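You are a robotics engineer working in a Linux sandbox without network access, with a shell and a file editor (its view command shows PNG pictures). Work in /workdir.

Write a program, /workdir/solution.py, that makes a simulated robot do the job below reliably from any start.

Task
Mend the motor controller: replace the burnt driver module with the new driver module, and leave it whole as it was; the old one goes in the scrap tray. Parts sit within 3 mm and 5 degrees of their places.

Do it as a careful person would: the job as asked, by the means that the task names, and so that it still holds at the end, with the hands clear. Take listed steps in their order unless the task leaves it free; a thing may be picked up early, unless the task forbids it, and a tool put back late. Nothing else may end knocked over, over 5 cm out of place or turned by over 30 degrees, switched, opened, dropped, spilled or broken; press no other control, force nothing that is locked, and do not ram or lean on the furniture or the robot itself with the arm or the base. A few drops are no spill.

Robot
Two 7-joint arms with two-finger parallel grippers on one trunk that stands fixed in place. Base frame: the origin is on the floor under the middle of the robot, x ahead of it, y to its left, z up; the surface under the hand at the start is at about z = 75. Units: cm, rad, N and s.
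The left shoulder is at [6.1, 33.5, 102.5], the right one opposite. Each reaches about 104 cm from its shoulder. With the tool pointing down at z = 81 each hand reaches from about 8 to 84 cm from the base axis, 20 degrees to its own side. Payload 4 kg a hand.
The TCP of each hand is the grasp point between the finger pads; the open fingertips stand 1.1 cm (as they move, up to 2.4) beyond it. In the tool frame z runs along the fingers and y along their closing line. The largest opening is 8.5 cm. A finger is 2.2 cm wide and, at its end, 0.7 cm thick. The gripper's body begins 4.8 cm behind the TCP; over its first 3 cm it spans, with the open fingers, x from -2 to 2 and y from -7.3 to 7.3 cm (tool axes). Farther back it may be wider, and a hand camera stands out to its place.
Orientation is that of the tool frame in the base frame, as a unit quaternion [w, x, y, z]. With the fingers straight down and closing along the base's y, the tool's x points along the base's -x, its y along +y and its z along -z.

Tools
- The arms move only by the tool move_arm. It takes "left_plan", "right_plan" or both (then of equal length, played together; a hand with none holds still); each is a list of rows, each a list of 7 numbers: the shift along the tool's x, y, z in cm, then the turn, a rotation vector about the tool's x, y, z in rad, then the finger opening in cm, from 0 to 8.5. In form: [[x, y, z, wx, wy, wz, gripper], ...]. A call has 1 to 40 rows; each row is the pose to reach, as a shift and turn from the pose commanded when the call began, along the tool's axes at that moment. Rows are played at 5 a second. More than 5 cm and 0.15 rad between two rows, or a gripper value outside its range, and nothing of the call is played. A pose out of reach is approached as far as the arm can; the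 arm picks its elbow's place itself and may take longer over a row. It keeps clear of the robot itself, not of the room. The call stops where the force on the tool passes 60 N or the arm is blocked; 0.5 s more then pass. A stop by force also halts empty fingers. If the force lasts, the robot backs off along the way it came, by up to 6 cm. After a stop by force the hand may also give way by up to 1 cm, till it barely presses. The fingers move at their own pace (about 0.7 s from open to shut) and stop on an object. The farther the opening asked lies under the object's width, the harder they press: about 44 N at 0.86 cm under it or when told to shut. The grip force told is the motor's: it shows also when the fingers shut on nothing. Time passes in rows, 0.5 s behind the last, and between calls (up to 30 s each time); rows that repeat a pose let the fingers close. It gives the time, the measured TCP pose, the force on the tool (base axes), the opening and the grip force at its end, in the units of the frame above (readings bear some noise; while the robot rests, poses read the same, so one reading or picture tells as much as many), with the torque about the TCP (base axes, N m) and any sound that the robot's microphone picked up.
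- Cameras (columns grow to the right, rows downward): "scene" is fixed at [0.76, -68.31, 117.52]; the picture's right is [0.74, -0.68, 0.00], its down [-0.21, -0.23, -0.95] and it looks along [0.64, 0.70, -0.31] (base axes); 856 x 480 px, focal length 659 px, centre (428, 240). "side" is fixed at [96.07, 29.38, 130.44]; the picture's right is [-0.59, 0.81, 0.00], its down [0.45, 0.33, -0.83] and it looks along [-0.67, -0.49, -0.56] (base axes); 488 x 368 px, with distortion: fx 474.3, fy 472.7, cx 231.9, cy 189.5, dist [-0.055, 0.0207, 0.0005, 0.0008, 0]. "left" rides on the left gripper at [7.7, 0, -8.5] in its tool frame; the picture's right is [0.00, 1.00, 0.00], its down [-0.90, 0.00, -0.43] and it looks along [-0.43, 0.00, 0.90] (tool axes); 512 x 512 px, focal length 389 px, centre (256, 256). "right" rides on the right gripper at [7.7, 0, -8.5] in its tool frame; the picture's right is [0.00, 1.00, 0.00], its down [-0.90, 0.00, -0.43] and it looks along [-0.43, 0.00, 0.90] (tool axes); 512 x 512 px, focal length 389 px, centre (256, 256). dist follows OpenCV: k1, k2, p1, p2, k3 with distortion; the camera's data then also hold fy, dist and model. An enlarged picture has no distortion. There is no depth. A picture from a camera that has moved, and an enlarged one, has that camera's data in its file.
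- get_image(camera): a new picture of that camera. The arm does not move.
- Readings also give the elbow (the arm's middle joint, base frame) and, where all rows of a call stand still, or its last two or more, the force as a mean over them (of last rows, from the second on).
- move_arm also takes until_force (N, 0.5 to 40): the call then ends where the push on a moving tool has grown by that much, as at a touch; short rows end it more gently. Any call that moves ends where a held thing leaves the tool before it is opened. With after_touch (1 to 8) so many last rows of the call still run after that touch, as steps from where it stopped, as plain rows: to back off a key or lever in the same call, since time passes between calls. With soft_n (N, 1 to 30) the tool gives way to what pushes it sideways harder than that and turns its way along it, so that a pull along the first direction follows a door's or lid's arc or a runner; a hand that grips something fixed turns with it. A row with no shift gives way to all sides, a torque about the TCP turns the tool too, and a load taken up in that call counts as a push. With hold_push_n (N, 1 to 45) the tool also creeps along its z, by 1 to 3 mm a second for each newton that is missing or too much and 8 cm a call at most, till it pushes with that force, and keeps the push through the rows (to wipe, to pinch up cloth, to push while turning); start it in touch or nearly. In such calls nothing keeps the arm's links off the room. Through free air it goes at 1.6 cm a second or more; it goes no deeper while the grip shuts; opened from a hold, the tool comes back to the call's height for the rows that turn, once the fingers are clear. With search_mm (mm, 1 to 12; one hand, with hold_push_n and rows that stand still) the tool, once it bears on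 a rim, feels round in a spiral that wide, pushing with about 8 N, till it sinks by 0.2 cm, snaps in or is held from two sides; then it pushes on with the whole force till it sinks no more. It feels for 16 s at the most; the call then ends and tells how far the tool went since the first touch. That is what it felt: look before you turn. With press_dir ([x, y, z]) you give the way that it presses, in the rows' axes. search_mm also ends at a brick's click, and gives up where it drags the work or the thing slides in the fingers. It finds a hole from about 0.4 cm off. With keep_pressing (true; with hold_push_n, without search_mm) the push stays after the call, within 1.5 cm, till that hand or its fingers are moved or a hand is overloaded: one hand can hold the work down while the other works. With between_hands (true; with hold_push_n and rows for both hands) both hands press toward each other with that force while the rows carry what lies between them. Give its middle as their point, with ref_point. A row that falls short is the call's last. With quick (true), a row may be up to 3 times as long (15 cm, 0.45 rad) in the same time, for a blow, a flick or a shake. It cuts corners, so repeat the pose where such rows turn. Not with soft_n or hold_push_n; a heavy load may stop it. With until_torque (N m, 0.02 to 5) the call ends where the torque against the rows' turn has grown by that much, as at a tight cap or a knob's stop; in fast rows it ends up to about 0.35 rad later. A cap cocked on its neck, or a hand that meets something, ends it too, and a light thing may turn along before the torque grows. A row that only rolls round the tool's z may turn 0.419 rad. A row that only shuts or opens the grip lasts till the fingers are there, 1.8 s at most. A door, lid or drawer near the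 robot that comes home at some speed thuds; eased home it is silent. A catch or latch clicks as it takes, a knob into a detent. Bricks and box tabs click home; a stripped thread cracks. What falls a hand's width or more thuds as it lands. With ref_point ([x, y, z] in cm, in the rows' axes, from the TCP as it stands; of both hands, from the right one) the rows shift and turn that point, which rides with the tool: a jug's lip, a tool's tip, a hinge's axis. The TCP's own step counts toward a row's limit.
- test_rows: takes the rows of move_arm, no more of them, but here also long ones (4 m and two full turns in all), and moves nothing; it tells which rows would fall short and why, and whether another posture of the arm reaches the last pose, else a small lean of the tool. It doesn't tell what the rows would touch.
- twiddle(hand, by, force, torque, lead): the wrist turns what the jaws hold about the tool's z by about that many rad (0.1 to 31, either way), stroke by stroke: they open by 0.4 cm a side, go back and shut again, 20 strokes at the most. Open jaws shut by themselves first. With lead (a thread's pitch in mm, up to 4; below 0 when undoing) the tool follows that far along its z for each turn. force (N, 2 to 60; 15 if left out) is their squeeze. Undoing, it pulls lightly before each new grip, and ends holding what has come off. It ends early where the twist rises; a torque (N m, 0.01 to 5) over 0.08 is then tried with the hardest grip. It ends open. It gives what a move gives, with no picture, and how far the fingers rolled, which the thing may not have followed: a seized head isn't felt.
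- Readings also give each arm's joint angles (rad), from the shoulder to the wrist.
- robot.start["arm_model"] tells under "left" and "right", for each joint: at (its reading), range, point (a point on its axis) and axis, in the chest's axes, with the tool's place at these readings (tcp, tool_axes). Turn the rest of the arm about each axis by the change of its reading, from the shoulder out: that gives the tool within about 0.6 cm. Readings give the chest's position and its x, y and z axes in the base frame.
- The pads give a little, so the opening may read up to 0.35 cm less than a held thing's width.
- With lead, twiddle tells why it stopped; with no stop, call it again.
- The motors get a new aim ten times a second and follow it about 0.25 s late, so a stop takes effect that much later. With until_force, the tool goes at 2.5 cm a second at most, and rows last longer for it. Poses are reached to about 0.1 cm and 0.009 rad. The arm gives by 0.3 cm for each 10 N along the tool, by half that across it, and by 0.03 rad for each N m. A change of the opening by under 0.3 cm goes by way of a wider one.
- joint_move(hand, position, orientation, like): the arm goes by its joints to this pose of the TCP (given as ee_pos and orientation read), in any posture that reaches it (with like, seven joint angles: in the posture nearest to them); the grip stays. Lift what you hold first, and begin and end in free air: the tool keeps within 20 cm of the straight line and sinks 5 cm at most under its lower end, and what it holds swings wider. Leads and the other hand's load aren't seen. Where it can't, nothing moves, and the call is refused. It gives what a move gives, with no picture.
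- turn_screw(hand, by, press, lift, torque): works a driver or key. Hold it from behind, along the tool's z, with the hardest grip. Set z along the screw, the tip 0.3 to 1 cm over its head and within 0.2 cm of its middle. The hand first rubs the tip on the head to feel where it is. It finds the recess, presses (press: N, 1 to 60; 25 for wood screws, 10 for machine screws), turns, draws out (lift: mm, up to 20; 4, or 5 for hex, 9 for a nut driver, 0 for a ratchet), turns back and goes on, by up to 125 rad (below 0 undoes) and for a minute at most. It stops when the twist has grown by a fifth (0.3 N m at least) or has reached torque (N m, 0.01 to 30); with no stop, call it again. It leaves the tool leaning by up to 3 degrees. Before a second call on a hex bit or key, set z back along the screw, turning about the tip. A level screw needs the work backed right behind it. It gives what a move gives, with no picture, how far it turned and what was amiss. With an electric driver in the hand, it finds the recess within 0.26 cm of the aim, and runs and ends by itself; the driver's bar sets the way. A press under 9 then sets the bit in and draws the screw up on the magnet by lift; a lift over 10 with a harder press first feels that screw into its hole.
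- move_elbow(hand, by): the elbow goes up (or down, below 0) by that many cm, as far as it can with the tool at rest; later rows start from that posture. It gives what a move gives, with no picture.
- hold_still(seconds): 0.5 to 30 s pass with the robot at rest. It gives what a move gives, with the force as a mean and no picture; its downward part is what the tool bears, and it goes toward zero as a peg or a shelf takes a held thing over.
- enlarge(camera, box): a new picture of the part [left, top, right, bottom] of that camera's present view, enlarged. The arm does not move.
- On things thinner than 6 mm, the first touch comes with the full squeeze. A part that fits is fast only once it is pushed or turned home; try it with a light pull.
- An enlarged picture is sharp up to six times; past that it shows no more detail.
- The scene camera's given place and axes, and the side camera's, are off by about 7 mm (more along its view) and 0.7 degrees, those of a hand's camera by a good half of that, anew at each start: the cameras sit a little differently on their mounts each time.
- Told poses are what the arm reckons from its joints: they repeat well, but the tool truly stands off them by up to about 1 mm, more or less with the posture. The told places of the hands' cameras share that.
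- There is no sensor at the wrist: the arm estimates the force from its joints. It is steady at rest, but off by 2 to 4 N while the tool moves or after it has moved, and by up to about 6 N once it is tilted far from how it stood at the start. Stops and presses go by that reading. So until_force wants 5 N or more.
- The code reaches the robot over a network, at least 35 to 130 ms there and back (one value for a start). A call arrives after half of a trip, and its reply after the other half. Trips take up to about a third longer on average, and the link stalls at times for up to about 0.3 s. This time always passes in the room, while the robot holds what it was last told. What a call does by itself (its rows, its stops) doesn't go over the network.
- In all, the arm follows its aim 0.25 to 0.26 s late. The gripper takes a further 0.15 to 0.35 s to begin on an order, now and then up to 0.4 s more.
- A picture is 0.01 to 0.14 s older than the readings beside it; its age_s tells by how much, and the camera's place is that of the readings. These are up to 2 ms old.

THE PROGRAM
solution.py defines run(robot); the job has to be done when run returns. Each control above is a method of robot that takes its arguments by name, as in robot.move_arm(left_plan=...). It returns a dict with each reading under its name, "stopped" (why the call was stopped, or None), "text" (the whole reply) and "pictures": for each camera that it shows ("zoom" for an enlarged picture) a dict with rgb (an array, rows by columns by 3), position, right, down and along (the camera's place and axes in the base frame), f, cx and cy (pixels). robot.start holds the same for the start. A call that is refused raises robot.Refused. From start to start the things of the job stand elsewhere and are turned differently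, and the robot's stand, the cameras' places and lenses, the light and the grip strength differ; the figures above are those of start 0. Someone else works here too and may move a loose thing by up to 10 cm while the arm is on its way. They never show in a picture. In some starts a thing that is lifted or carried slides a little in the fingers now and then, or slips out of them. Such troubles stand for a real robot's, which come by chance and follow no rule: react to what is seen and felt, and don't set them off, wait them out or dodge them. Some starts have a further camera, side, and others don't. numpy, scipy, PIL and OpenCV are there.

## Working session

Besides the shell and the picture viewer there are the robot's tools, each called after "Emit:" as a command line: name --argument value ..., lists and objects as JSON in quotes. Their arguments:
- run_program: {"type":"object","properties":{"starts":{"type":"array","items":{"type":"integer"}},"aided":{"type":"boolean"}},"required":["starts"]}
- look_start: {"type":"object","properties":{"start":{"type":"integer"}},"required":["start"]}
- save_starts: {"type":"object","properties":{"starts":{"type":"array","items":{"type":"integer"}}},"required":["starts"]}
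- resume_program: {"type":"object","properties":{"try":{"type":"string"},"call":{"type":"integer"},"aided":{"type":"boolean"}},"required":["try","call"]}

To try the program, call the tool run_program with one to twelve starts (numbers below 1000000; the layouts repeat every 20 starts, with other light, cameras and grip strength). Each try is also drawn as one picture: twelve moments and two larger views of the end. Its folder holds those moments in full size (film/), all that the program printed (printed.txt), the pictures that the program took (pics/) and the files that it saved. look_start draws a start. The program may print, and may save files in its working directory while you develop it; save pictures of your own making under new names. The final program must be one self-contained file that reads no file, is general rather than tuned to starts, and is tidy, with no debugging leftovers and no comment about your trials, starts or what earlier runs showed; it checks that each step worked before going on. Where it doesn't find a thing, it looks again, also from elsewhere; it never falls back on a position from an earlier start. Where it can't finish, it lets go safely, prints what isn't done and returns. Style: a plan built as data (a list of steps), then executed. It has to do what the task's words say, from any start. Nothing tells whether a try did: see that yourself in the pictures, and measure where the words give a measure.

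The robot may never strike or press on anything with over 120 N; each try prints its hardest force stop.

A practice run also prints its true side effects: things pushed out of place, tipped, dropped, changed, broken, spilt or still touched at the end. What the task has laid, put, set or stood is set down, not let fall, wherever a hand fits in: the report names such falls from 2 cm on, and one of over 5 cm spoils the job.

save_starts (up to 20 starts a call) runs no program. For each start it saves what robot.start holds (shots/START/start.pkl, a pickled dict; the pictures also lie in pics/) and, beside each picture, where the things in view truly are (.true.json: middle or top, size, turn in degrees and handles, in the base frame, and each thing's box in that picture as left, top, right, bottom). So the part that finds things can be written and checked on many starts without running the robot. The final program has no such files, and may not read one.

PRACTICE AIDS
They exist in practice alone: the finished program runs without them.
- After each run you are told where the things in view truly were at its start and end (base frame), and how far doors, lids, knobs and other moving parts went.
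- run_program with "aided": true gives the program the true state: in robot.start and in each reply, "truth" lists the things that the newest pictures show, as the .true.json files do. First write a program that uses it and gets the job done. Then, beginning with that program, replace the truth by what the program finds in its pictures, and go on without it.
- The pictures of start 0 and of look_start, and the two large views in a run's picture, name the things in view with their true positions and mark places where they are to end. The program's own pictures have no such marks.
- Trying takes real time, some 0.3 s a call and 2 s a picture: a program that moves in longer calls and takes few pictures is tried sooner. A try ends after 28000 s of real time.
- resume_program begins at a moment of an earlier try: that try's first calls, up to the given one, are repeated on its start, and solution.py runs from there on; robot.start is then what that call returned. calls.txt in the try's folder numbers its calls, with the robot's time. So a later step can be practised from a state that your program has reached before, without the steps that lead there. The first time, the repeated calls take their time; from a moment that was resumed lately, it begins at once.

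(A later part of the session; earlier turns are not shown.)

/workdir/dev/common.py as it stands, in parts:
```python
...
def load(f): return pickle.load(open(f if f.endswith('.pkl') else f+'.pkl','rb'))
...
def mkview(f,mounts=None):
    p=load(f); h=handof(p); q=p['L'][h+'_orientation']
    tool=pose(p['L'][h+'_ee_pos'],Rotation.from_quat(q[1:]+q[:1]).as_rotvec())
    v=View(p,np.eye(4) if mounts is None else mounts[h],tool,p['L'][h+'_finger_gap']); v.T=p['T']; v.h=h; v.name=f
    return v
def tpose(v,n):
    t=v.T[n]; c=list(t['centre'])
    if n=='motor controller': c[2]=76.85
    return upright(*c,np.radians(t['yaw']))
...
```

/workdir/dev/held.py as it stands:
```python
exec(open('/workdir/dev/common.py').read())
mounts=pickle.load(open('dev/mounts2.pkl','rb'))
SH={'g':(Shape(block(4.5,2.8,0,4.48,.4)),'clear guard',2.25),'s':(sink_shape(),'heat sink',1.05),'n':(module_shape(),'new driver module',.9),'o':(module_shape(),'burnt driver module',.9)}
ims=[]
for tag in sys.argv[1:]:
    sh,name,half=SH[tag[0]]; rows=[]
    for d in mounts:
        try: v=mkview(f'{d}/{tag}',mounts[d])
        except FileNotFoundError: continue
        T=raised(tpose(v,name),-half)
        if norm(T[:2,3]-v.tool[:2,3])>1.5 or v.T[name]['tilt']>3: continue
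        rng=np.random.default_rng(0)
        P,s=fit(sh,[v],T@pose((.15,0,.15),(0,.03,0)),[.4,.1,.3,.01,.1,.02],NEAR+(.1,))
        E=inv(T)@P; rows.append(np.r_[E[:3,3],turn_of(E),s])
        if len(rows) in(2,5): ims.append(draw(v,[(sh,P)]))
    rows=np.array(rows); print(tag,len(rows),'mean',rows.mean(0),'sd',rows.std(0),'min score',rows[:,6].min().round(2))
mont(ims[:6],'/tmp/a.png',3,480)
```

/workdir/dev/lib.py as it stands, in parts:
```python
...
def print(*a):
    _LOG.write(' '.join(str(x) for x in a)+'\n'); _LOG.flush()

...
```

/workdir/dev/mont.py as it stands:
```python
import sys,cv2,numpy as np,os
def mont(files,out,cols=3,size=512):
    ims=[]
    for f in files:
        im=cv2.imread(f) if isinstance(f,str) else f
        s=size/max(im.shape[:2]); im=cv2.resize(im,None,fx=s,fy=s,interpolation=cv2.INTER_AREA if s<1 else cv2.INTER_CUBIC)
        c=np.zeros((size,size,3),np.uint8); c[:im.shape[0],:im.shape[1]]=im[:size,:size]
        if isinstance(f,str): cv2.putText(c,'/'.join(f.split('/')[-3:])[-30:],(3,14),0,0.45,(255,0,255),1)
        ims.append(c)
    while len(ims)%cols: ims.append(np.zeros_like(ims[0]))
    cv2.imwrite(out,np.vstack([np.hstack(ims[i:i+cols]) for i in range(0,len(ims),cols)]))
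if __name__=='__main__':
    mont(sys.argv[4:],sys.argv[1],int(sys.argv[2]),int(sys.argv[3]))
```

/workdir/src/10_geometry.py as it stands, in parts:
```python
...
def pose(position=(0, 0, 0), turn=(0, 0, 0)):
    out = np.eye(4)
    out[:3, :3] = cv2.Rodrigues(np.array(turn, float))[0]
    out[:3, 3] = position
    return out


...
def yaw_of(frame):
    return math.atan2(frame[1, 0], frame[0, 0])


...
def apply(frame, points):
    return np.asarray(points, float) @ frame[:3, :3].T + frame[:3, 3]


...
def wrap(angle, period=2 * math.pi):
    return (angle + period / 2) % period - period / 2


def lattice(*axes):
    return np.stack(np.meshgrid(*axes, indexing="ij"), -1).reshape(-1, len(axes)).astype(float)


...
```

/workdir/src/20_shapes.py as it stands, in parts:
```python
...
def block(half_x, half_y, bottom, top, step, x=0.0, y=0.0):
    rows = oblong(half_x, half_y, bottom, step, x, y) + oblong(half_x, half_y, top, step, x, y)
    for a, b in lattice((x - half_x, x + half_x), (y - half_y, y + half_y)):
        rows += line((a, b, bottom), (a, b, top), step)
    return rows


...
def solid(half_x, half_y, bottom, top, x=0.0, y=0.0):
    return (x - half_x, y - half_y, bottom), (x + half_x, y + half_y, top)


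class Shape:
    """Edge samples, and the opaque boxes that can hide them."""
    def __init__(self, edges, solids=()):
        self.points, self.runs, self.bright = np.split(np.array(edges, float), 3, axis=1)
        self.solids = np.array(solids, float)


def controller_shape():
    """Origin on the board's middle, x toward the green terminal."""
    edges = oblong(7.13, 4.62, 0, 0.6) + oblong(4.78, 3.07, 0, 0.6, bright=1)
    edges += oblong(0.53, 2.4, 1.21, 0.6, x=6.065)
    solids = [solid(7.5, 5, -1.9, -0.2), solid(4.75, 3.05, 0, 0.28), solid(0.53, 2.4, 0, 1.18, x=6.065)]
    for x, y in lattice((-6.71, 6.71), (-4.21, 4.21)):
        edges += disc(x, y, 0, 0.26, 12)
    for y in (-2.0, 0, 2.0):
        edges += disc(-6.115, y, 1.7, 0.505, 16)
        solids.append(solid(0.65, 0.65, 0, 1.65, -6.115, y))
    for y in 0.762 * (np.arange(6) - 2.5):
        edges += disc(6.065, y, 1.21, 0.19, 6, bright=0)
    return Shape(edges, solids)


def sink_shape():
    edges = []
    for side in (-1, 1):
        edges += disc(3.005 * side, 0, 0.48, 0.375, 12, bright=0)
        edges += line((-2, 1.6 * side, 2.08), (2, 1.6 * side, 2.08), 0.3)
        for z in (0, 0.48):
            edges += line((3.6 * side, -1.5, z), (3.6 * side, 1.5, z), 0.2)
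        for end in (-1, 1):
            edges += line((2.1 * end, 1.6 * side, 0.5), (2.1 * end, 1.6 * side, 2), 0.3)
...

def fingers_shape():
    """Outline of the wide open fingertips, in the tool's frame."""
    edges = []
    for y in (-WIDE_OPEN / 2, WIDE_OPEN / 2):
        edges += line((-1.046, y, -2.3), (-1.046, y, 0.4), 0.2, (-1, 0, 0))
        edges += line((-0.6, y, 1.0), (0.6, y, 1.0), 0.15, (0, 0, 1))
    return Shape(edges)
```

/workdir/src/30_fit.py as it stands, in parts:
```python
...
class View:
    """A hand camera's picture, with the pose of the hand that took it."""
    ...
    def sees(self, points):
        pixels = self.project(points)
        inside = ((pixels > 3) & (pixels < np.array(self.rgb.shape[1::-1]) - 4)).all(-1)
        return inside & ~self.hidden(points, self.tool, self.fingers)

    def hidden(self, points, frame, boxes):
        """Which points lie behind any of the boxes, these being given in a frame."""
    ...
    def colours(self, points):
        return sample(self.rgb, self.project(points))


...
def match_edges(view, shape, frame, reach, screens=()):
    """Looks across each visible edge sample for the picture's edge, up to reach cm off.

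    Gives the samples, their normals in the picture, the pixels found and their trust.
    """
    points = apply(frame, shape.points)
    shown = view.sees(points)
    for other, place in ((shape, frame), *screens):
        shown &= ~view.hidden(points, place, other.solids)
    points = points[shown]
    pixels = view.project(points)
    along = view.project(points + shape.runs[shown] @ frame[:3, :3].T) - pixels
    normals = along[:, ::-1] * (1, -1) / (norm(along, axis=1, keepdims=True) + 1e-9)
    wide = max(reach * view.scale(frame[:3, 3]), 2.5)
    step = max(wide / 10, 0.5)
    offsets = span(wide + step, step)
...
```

```bash
cd /workdir; for s in 5 11; do grep -E '^==' runs/008_start$s/log.txt | cut -c1-210 | sed 's/  */ /g'; done; grep '>>' runs/008_start5/log.txt | sort | uniq -c | cut -c1-250 | head
```

```text
==== TRIAL clear guard (0, 0.25) 0
== plain: dz 0.36 False [0. 0.3 2. ] 0
== search: dz 0.02 True [0. 0. 1.6] 0 ctrl moved [ 0. -0.1 0. ] slid [ 0.03 -0.03 0.02] stopped in row 4 (right hand): it sank and bears again, or is held from two sides; the commanded pose is now the meas
==== TRIAL clear guard (0.2, 0) 0
== plain: dz 0.39 False [0.2 0. 2. ] 0
== search: dz 0.02 True [0. 0. 1.6] 0 ctrl moved [0. 0. 0.] slid [-0.02 -0.07 -0.02] stopped in row 4 (right hand): it sank and bears again, or is held from two sides; the commanded pose is now the measured o
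==== TRIAL clear guard (-0.1, -0.1) 0
== plain: dz 0.0 True [0. 0. 1.6] 0
== search: dz -0.02 False [0. 0. 1.6] 0 ctrl moved [-0.4 -0.1 0. ] slid [ 0.07 -0.01 0.02] None
==== TRIAL clear guard (0, 0) 2.5
== plain: dz 0.32 False [0.1 0. 2. ] 1
== search: dz 0.0 True [0. 0. 1.6] 0 ctrl moved [0. 0. 0.] slid [ 0.06 0.1 -0.06] stopped in row 4 (right hand): it sank and bears again, or is held from two sides; the commanded pose is now the measured on
==== TRIAL clear guard (0, 0.06) 0
== plain: dz 0.34 False [0. 0.1 2. ] 0
== search: dz -0.02 True [0. 0. 1.6] 0 ctrl moved [0.1 0. 0. ] slid [ 0.01 -0.04 0.01] stopped in row 4 (right hand): it sank and bears again, or is held from two sides; the commanded pose is now the measur
==== TRIAL heat sink (0, 0.25) 0
== plain: dz 1.34 False [0. 0.3 3.5] 0
== search: dz 0.06 False [0.1 0. 2.2] 0 ctrl moved [0. 0. 0.] slid [ 0.06 0.03 -0.03] stopped in row 4 (right hand): it sank and bears again, or is held from two sides; the commanded pose is now the measured 
==== TRIAL heat sink (0.2, 0) 0
== plain: dz 1.33 False [0.3 0. 3.5] 1
== search: dz 0.03 False [0. 0. 2.2] 0 ctrl moved [0. 0. 0.] slid [ 0.02 -0.02 -0.03] stopped in row 4 (right hand): it sank and bears again, or is held from two sides; the commanded pose is now the measured 
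==== TRIAL heat sink (-0.1, -0.1) 0
== plain: dz 1.23 False [0. 0. 3.4] 0
== search: dz 0.06 False [0. 0.1 2.2] 0 ctrl moved [0. 0. 0.] slid [-0.04 -0.01 -0.04] stopped in row 4 (right hand): it sank and bears again, or is held from two sides; the commanded pose is now the measured 
==== TRIAL heat sink (0, 0) 2.5
== plain: dz 0.05 False [0. 0. 2.2] 0
== search: dz 0.05 False [0. 0.1 2.2] 0 ctrl moved [-0.1 -0.4 0. ] slid [ 0.02 -0.04 -0.01] None
==== TRIAL heat sink (0, 0.06) 0
== plain: dz 1.26 False [0. 0. 3.4] 0
== search: dz 0.05 False [-0.1 0. 2.2] 0 ctrl moved [0. 0. 0.] slid [-0.06 -0.06 0.02] stopped in row 4 (right hand): it sank and bears again, or is held from two sides; the commanded pose is now the measur
==== TRIAL burnt driver module (0, 0.25) 0
== plain: dz 0.58 False [0. 0.3 0.8] 0
== search: dz 0.02 True [0. 0. 0.3] 0 ctrl moved [-0.1 0. 0. ] slid [-0.04 0.02 -0.01] stopped in row 4 (right hand): it sank and bears again, or is held from two sides; the commanded pose is now the meas
==== TRIAL burnt driver module (0.2, 0) 0
== plain: dz 0.56 False [0.3 0. 0.8] 0
== search: dz 0.0 True [-0.1 0. 0.3] 0 ctrl moved [ 0. -0.1 0. ] slid [ 0.04 -0.03 0.01] stopped in row 4 (right hand): it sank and bears again, or is held from two sides; the commanded pose is now the me
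==== TRIAL burnt driver module (-0.1, -0.1) 0
== plain: dz 0.41 False [0. 0. 0.7] 0
== search: dz 0.02 True [0. 0. 0.3] 0 ctrl moved [-0.3 0. 0. ] slid [-0.03 -0.05 -0.02] stopped in row 4 (right hand): it sank and bears again, or is held from two sides; the commanded pose is now the meas
==== TRIAL burnt driver module (0, 0) 2.5
== plain: dz 0.27 False [-0.1 0.1 0.5] 0
== search: dz 0.03 True [0. 0.1 0.3] 0 ctrl moved [0. 0. 0.] slid [ 0. 0.05 -0.04] stopped in row 4 (right hand): it sank and bears again, or is held from two sides; the commanded pose is now the measured o
==== TRIAL burnt driver module (0, 0.06) 0
== plain: dz 0.51 False [0. 0.1 0.8] 0
== search: dz 0.03 True [0. 0. 0.3] 0 ctrl moved [0. 0. 0.] slid [-0.03 0.03 0.04] stopped in row 4 (right hand): it sank and bears again, or is held from two sides; the commanded pose is now the measured o
==== TRIAL clear guard (0, 0.25) 0
== plain: dz 0.44 False [0. 0.4 2. ] 1
== search: dz 0.09 True [0. 0. 1.6] 0 ctrl moved [0. 0. 0.] slid [-0.05 -0.01 -0.06] stopped in row 4 (right hand): it sank and bears again, or is held from two sides; the commanded pose is now the measured o
==== TRIAL clear guard (0.2, 0) 0
== plain: dz 0.45 False [0.3 0. 2. ] 0
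== search: dz 0.05 True [0. 0. 1.6] 0 ctrl moved [0. 0. 0.] slid [ 0.09 -0.06 0.01] stopped in row 4 (right hand): it sank and bears again, or is held from two sides; the commanded pose is now the measured o
==== TRIAL clear guard (-0.1, -0.1) 0
== plain: dz 0.07 True [0. 0. 1.6] 0
== search: dz 0.01 False [0. 0. 1.6] 0 ctrl moved [-0.7 0. 0. ] slid [0.07 0.08 0.05] None
==== TRIAL clear guard (0, 0) 2.5
== plain: dz 0.03 True [0. 0. 1.6] 0
== search: dz -0.03 False [0. 0. 1.6] 0 ctrl moved [-0.6 -0.2 0. ] slid [0.03 0.02 0.01] None
==== TRIAL clear guard (0, 0.06) 0
== plain: dz 0.36 False [0.1 0.1 2. ] 0
== search: dz -0.07 True [0. 0. 1.6] 0 ctrl moved [0. 0.1 0. ] slid [ 0.02 0.02 -0.04] stopped in row 4 (right hand): it sank and bears again, or is held from two sides; the commanded pose is now the measur
==== TRIAL heat sink (0, 0.25) 0
== plain: dz 1.32 False [0. 0.3 3.5] 0
== search: dz 1.29 False [ 0.2 -0.9 3.5] 0 ctrl moved [0. 0. 0.] slid [-0.05 0.06 0.03] None
==== TRIAL heat sink (0.2, 0) 0
== plain: dz 1.3 False [0.3 0. 3.5] 0
== search: dz 0.02 False [0.1 0. 2.2] 0 ctrl moved [0. 0.1 0. ] slid [ 0.02 -0.06 -0.08] stopped in row 4 (right hand): it sank and bears again, or is held from two sides; the commanded pose is now the measur
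==== TRIAL heat sink (-0.1, -0.1) 0
== plain: dz 1.33 False [-0.1 0. 3.5] 0
== search: dz 0.04 False [ 0. -0.1 2.2] 0 ctrl moved [0. 0. 0.] slid [0.02 0.04 0. ] stopped in row 4 (right hand): it sank and bears again, or is held from two sides; the commanded pose is now the measured 
==== TRIAL heat sink (0, 0) 2.5
== plain: dz 0.0 False [0. 0. 2.2] 0
== search: dz -0.01 False [0. 0. 2.2] 0 ctrl moved [-0.4 -0.4 0. ] slid [ 0.04 -0.03 -0.02] None
==== TRIAL heat sink (0, 0.06) 0
== plain: dz 1.27 False [0. 0. 3.5] 0
== search: dz 0.01 False [0. 0. 2.2] 0 ctrl moved [0. 0. 0.] slid [ 0.03 -0.02 -0.01] stopped in row 4 (right hand): it sank and bears again, or is held from two sides; the commanded pose is now the measured 
==== TRIAL burnt driver module (0, 0.25) 0
== plain: dz 0.55 False [0. 0.3 0.8] 0
== search: dz 0.03 True [0.1 0. 0.3] 1 ctrl moved [0.1 0.2 0. ] slid [ 0. -0.02 0.02] stopped in row 4 (right hand): it sank and bears again, or is held from two sides; the commanded pose is now the measure
==== TRIAL burnt driver module (0.2, 0) 0
== plain: dz 0.57 False [0.2 0. 0.8] 0
== search: dz 0.0 True [0. 0. 0.3] 0 ctrl moved [0. 0. 0.] slid [ 0.02 -0.01 0.09] stopped in row 4 (right hand): it sank and bears again, or is held from two sides; the commanded pose is now the measured on
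==== TRIAL burnt driver module (-0.1, -0.1) 0
== plain: dz 0.47 False [0. 0. 0.7] 0
== search: dz 0.01 True [0. 0. 0.3] 0 ctrl moved [-0.1 0. 0. ] slid [0.04 0. 0.01] stopped in row 4 (right hand): it sank and bears again, or is held from two sides; the commanded pose is now the measure
==== TRIAL burnt driver module (0, 0) 2.5
== plain: dz 0.25 False [0. 0. 0.5] 0
== search: dz 0.01 True [0. 0. 0.3] 0 ctrl moved [0. 0. 0.] slid [-0.04 -0.03 0.04] stopped in row 4 (right hand): it sank and bears again, or is held from two sides; the commanded pose is now the measured o
==== TRIAL burnt driver module (0, 0.06) 0
== plain: dz 0.4 False [0. 0. 0.7] 0
== search: dz 0.02 True [0. 0. 0.3] 0 ctrl moved [0. 0. 0.] slid [-0.03 0.01 0.04] stopped in row 4 (right hand): it sank and bears again, or is held from two sides; the commanded pose is now the measured o
      2     >> SHORT
     12     >> heard: pop
     10     >> heard: snap
      1     >> the right tool went since the first touch: [-0.05, -0.36, -0.34]
      1     >> the right tool went since the first touch: [-0.05, 0.01, -1.18]
      1     >> the right tool went since the first touch: [-0.07, -0.29, -0.53]
      1     >> the right tool went since the first touch: [-0.09, -0.07, -0.32]
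      1     >> the right tool went since the first touch: [-0.12, -0.26, 0.0]
      1     >> the right tool went since the first touch: [-0.2, 0.04, -0.37]
      1     >> the right tool went since the first touch: [-0.24, 0.08, -0.39]
```

```bash
cd /workdir; ls shots/0/pics; python - <<'EOF'
import json
t=json.load(open('/workdir/shots/0/pics/000_left.true.json')); print(type(t), str(t)[:500])
EOF
cat >> dev/common.py <<'EOF'
import json
def startviews(k):
    S=pickle.load(open(f'/workdir/shots/{k}/start.pkl','rb')); T={}
    for f in glob.glob(f'/workdir/shots/{k}/pics/*.true.json'):
        t=json.load(open(f)); t=t if isinstance(t,list) else t['things']
        for x in t: T[x['name']]=x
    out=[]
    for h in('left','right'):
        q=S[h+'_orientation']; tool=pose(S[h+'_ee_pos'],Rotation.from_quat(list(q[1:])+list(q[:1])).as_rotvec())
        v=View(S['pictures'][h],np.eye(4),tool,8.5); v.T=T; v.h=h; v.name=f'shot{k}{h}'; out.append(v)
    return out
EOF
cat > /tmp/t.py <<'EOF'
exec(open('/workdir/dev/common.py').read())
mounts=pickle.load(open('dev/mounts2.pkl','rb'))
V=[v for k in range(40) for v in startviews(k)]
for d in mounts:
    for t in('left_survey','right_survey','n_pre0','s2_pre0','g2_pre0','g1_after','s1_after'):
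        try: V.append(mkview(f'{d}/{t}',mounts[d]))
        except FileNotFoundError: pass
SK={'motor controller':lattice((-3,0,3),(-3.7,3.7),(0,)),'scrap tray':lattice((-2,0,2),(-2,0,2),(-.6,)),'new driver module':lattice((-1.2,0,1.2),(-.8,.8),(.9,)),'heat sink':lattice((-2.5,-1,0,1,2.5),(-1,-.7,.7,1),(0,)),'clear guard':lattice((-3,0,3),(-1.5,0,1.5),(2.2,)),'module pad':lattice((-1,1),(-1,1),(.3,))}
def feat(c): c=c+8.; return np.r_[np.log(c[0]/c[1]),np.log(c[1]/c[2]),np.log(c.mean())]
R={k:[] for k in SK}; W=[]
for v in V:
    px=v.rgb[::4,::4].reshape(-1,3); px=px[px.mean(1)>np.percentile(px.mean(1),45)]; w=feat(np.median(px,0)); W.append(w)
    for n,p in SK.items():
        if n not in v.T: continue
        if n in('heat sink','clear guard') and v.T[n]['centre'][2]>78: continue
        P=apply(tpose(v,n),p)
        if v.sees(P).all(): f=feat(np.median(v.colours(P),0)); R[n].append(np.r_[f,f-w])
print('wood\n',np.percentile(W,[0,5,50,95,100],axis=0).T)
for n in R: print(n,len(R[n]),'\n',np.percentile(R[n],[0,5,50,95,100],axis=0).T[[0,1,3,4,5]])
EOF
python /tmp/t.py
```

```text
000_left.json
000_left.png
000_left.true.json
000_right.json
000_right.png
000_right.true.json
000_scene.json
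000_scene.png
000_scene.true.json
000_side.json
000_side.png
000_side.true.json
<class 'dict'> {'time_s': 0.0, 'things': [{'name': 'heat sink', 'centre': [51.5, -6.5, 79.7], 'size': [7.2, 3.2, 2.1], 'yaw': -90.0, 'tilt': 0, 'foot_top_z': [78.7, 80.8], 'box': [0, 136, 42, 183]}, {'name': 'new driver module', 'centre': [59.9, -29.6, 75.9], 'size': [4.0, 3.0, 1.8], 'yaw': -176.0, 'tilt': 0, 'foot_top_z': [75.0, 76.7]}, {'name': 'clear guard', 'centre': [51.5, -6.5, 79.1], 'size': [9.0, 5.6, 4.5], 'yaw': -90.0, 'tilt': 0, 'foot_top_z': [76.9, 81.4], 'box': [0, 117, 65, 200]}, {'name': 'burnt 
wood
 [[0.008 0.031 0.114 0.164 0.205]
 [0.068 0.077 0.16  0.223 0.258]
 [5.03  5.129 5.297 5.461 5.528]]
motor controller 50 
 [[-0.419 -0.318 -0.166 -0.081 -0.028]
 [-0.781 -0.667 -0.549 -0.387 -0.268]
 [-0.472 -0.429 -0.279 -0.171 -0.143]
 [-0.972 -0.842 -0.715 -0.566 -0.468]
 [-0.789 -0.761 -0.607 -0.396 -0.324]]
scrap tray 55 
 [[ 0.752  0.82   0.974  1.197  1.264]
 [-0.257 -0.23  -0.122 -0.032 -0.01 ]
 [ 0.632  0.712  0.863  1.1    1.125]
 [-0.367 -0.353 -0.278 -0.235 -0.206]
 [-0.878 -0.767 -0.515 -0.382 -0.352]]
new driver module 64 
 [[-0.144 -0.123 -0.04   0.029  0.046]
 [-0.14  -0.113 -0.035  0.021  0.035]
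 [-0.184 -0.179 -0.161 -0.085 -0.009]
 [-0.239 -0.224 -0.203 -0.141 -0.12 ]
 [-0.124 -0.079  0.031  0.15   0.28 ]]
heat sink 25 
 [[ 0.131  0.141  0.218  0.29   0.297]
 [ 0.719  0.753  0.828  1.034  1.094]
 [ 0.074  0.084  0.105  0.179  0.182]
 [ 0.608  0.632  0.68   0.829  0.937]
 [-1.052 -0.669 -0.531 -0.385 -0.364]]
clear guard 22 
 [[-0.061 -0.046  0.049  0.084  0.102]
 [-0.001  0.001  0.066  0.162  0.167]
 [-0.111 -0.108 -0.07  -0.041 -0.026]
 [-0.118 -0.113 -0.056 -0.039 -0.037]
 [-0.265 -0.256 -0.141 -0.081 -0.068]]
module pad 72 
 [[-0.181 -0.123 -0.036  0.01   0.047]
 [-0.256 -0.178 -0.099 -0.037 -0.021]
 [-0.217 -0.187 -0.158 -0.106 -0.068]
 [-0.326 -0.304 -0.265 -0.239 -0.23 ]
 [-1.434 -1.319 -1.143 -1.061 -0.974]]
```

```bash
cd /workdir; cat > /tmp/t.py <<'EOF'
exec(open('/workdir/dev/common.py').read())
rows={'left':[],'right':[]}
Ls=[load(f)['L'] for f in glob.glob('runs/007_*/*.pkl')]+[pickle.load(open(f'shots/{k}/start.pkl','rb')) for k in range(40)]
for i,L in enumerate(Ls):
    for h,s in(('left',1),('right',-1)):
        q=list(L[h+'_orientation']); T=pose(L[h+'_ee_pos'],Rotation.from_quat(q[1:]+q[:1]).as_rotvec())
        if T[2,2]>-.98: continue
        yaw=wrap(yaw_of(T)+np.pi); az=np.arctan2(T[1,3]-33.5*s,T[0,3]-6.1); J=L[h+'_joint angles']
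        rows[h].append([wrap(J[6]+s*(yaw-az)-np.pi)+np.pi,wrap(J[6]+s*yaw-np.pi)+np.pi,i>=len(Ls)-40,*J])
for h in rows:
    R=np.array(rows[h])
    for st in(0,1): print(h,st,'\n',np.percentile(R[R[:,2]==st][:,:2],[0,5,25,50,75,95,100],axis=0).T)
    print(np.percentile(R[R[:,2]==1][:,3:],[0,50,100],axis=0))
S=Ls[-40:]
for k in('left_ee_pos','right_ee_pos','chest position'): print(k,np.percentile([s[k] for s in S],[0,50,100],axis=0).T.tolist())
print(S[0]['arm_model']['right'].keys() if isinstance(S[0]['arm_model']['right'],dict) else S[0]['arm_model']['right'][:2]); print(str(S[0]['arm_model']['right'])[:1100])
for k in (0,1):
  T=startviews(k)[0].T; c=np.array(T['motor controller']['centre'])
  print([(n,(np.array(t['centre'])-c)[:2].round().tolist(),t['size'],t['foot_top_z'][1]) for n,t in T.items() if 'foot_top_z' in t and t['foot_top_z'][1]>81.5])
EOF
python /tmp/t.py
```

```text
left 0 
 [[2.593 3.017 3.154 3.164 3.176 3.371 4.452]
 [1.88  2.305 3.285 3.365 3.373 3.389 4.45 ]]
left 1 
 [[2.384 2.629 2.897 2.969 3.04  3.433 3.525]
 [2.189 2.354 2.458 2.509 2.7   3.55  3.798]]
[[-0.52  -0.817 -1.271  1.159 -0.438  1.251 -2.923]
 [-0.026  0.395 -0.55   1.429  0.188  1.41   2.486]
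 [ 2.468  0.728  1.492  1.6    0.817  1.628  2.929]]
right 0 
 [[2.366 2.513 2.741 2.863 3.082 4.327 4.702]
 [1.829 2.006 2.225 2.555 3.164 4.061 4.692]]
right 1 
 [[2.465 2.491 2.629 2.705 2.932 3.144 3.747]
 [2.339 2.358 2.434 2.475 2.516 2.664 3.932]]
[[-0.927  0.295 -1.616  1.211 -0.55   1.26  -2.681]
 [-0.443  0.543 -1.123  1.452  0.488  1.433  2.468]
 [ 0.688  0.689  1.384  1.698  0.686  1.616  2.615]]
left_ee_pos [[41.25, 46.224999999999994, 53.69], [4.94, 16.355, 46.76], [99.35, 104.91499999999999, 110.21]]
right_ee_pos [[37.37, 47.71, 53.41], [-40.98, -25.425, -3.34], [99.24, 103.655, 109.94]]
chest position [[-0.02, -0.0, 0.02], [-0.03, 0.0, 0.02], [102.45, 102.48, 102.5]]
dict_keys(['at', 'range', 'point', 'axis', 'slides', 'tcp', 'tool_axes'])
{'at': [-0.92625, 0.63792, -1.6167, 1.60308, 0.63617, 1.57115, 2.43945], 'range': [[-3.05433, 3.05433], [-2.19911, 2.19911], [-3.05433, 3.05433], [0.03491, 2.53073], [-3.05433, 3.05433], [-2.04204, 2.04204], [-3.05433, 3.05433]], 'point': [[6.0, -33.0, -12.84], [5.57, -33.32, 0.0], [12.59, -43.72, 16.9], [19.79, -53.34, 34.18], [35.39, -39.51, 34.59], [43.47, -32.67, 34.6], [43.46, -32.63, 17.86]], 'axis': [[0.0, 0.0, 1.0], [0.7993, 0.6009, 0.0], [-0.3578, 0.476, -0.8033], [-0.5189, 0.6138, 0.5949], [-0.7643, -0.6448, -0.0014], [-0.6448, 0.7643, 0.0009], [-0.0002, -0.0014, 1.0]], 'slides': [False, False, False, False, False, False, False], 'tcp': [43.47, -32.61, 3.65], 'tool_axes': [[-1.0, 0.0013, -0.0002], [0.0013, 1.0, 0.0014], [0.0002, 0.0014, -1.0]]}
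[]
[]
```

```bash
cd /workdir; python - <<'EOF'
s=open('src/20_shapes.py').read()
s=s.replace('''        self.solids = np.array(solids, float)

''','''        self.solids = np.array(solids, float)

    def shows(self, view, frame):
        return ~view.hidden(apply(frame, self.points), frame, self.solids)


class Panes(Shape):
    """Clear slabs: they hide nothing, and only the outline of each one shows."""

    def __init__(self, slabs, step):
        edges, faces = [], []
        for low, high in np.array(slabs):
            middle, half = (low + high) / 2, (high - low) / 2
            for row in block(*half[:2], low[2], high[2], step, *middle[:2]):
                if norm(row[3:6]) > step / 4:
                    edges.append(row)
                    faces.append(np.trunc(1.001 * (row[:3] - middle) / half))
        super().__init__(edges)
        self.faces = np.array(faces)

    def shows(self, view, frame):
        to_eye = apply(inv(frame), view.pose[:3, 3]) - self.points
        return (to_eye * self.faces > 0).sum(1) == 1


''')
s=s.replace('''def fingers_shape''','''def guard_shape(wall=0.1):
    slabs = [solid(4.5, 2.8, 4.5 - 2 * wall, 4.5)]
    for side in (-1, 1):
        slabs += [solid(4.5, wall, 0, 4.5, y=(2.8 - wall) * side), solid(wall, 2.8, 0, 4.5, x=(4.5 - wall) * side)]
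    return Panes(slabs, 0.6)


def fingers_shape''')
open('src/20_shapes.py','w').write(s)
s=open('src/30_fit.py').read()
s=s.replace('''    shown = view.sees(points)
    for other, place in ((shape, frame), *screens):''','''    shown = view.sees(points) & shape.shows(view, frame)
    for other, place in screens:''')
open('src/30_fit.py','w').write(s)
s=open('dev/held.py').read()
s=s.replace("Shape(block(4.5,2.8,0,4.48,.4))","guard_shape(float(os.environ.get('W',.1)))").replace("(.15,0,.15),(0,.03,0)","(.05,0,.05),(0,.01,0)")
open('dev/held.py','w').write(s)
import pickle
S=pickle.load(open('shots/0/start.pkl','rb')); print(S['arm_model']['left']['axis'][6],S['arm_model']['left']['tool_axes'],S['arm_model']['left']['point'][1])
EOF
for w in 0.075 0.1 0.125; do echo $w; W=$w python dev/held.py g2_held g1_over g2_over g2_pre0; done;  python dev/held.py g2_held g2_over g2_after g1_held
```

```text
[0.0008, -0.0004, -1.0] [[-1.0, 0.0013, -0.0008], [0.0013, 1.0, -0.0004], [0.0008, -0.0004, -1.0]] [6.05, 33.53, 0.0]
0.075
g2_held 11 mean [-0.    -0.032  0.001 -0.001  0.    -0.004  0.661] sd [0.075 0.07  0.044 0.01  0.005 0.007 0.057] min score 0.55
g1_over 11 mean [-0.012  0.005 -0.037  0.004  0.004 -0.004  0.607] sd [0.083 0.049 0.084 0.008 0.02  0.006 0.082] min score 0.37
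g2_over 11 mean [-0.067 -0.064  0.041 -0.008  0.011 -0.008  0.608] sd [0.091 0.064 0.09  0.01  0.009 0.006 0.075] min score 0.46
g2_pre0 11 mean [-0.019  0.007  0.     0.003  0.018 -0.002  0.7  ] sd [0.064 0.052 0.037 0.015 0.003 0.005 0.031] min score 0.65
0.1
g2_held 11 mean [ 0.005 -0.027  0.002 -0.001 -0.001 -0.001  0.721] sd [0.07  0.048 0.041 0.012 0.003 0.007 0.061] min score 0.63
g1_over 11 mean [-0.007  0.003 -0.038  0.002  0.003 -0.     0.649] sd [0.077 0.063 0.086 0.005 0.02  0.008 0.061] min score 0.48
g2_over 11 mean [-0.041 -0.045  0.024 -0.007  0.007 -0.004  0.609] sd [0.091 0.043 0.09  0.011 0.01  0.007 0.071] min score 0.52
g2_pre0 11 mean [-0.01  -0.015 -0.003 -0.001  0.009 -0.004  0.712] sd [0.062 0.06  0.034 0.003 0.003 0.005 0.027] min score 0.66
0.125
g2_held 11 mean [ 0.005 -0.034  0.011 -0.002 -0.002 -0.003  0.708] sd [0.068 0.045 0.039 0.004 0.004 0.005 0.045] min score 0.6
g1_over 11 mean [-0.006 -0.006 -0.024  0.     0.    -0.003  0.671] sd [0.075 0.062 0.051 0.006 0.014 0.006 0.066] min score 0.49
g2_over 11 mean [-0.036 -0.007  0.022  0.001  0.008  0.001  0.64 ] sd [0.087 0.043 0.069 0.004 0.011 0.005 0.088] min score 0.5
g2_pre0 11 mean [ 0.003 -0.01  -0.008 -0.    -0.001 -0.003  0.821] sd [0.062 0.06  0.032 0.002 0.003 0.005 0.025] min score 0.78
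g2_held 11 mean [ 0.005 -0.027  0.002 -0.001 -0.001 -0.001  0.721] sd [0.07  0.048 0.041 0.012 0.003 0.007 0.061] min score 0.63
g2_over 11 mean [-0.041 -0.045  0.024 -0.007  0.007 -0.004  0.609] sd [0.091 0.043 0.09  0.011 0.01  0.007 0.071] min score 0.52
g2_after 11 mean [-0.013 -0.019 -0.008 -0.002  0.005 -0.002  0.607] sd [0.087 0.05  0.041 0.008 0.015 0.005 0.033] min score 0.56
g1_held 11 mean [-0.015  0.002  0.012  0.001 -0.003 -0.002  0.663] sd [0.065 0.055 0.049 0.005 0.003 0.008 0.044] min score 0.61
```

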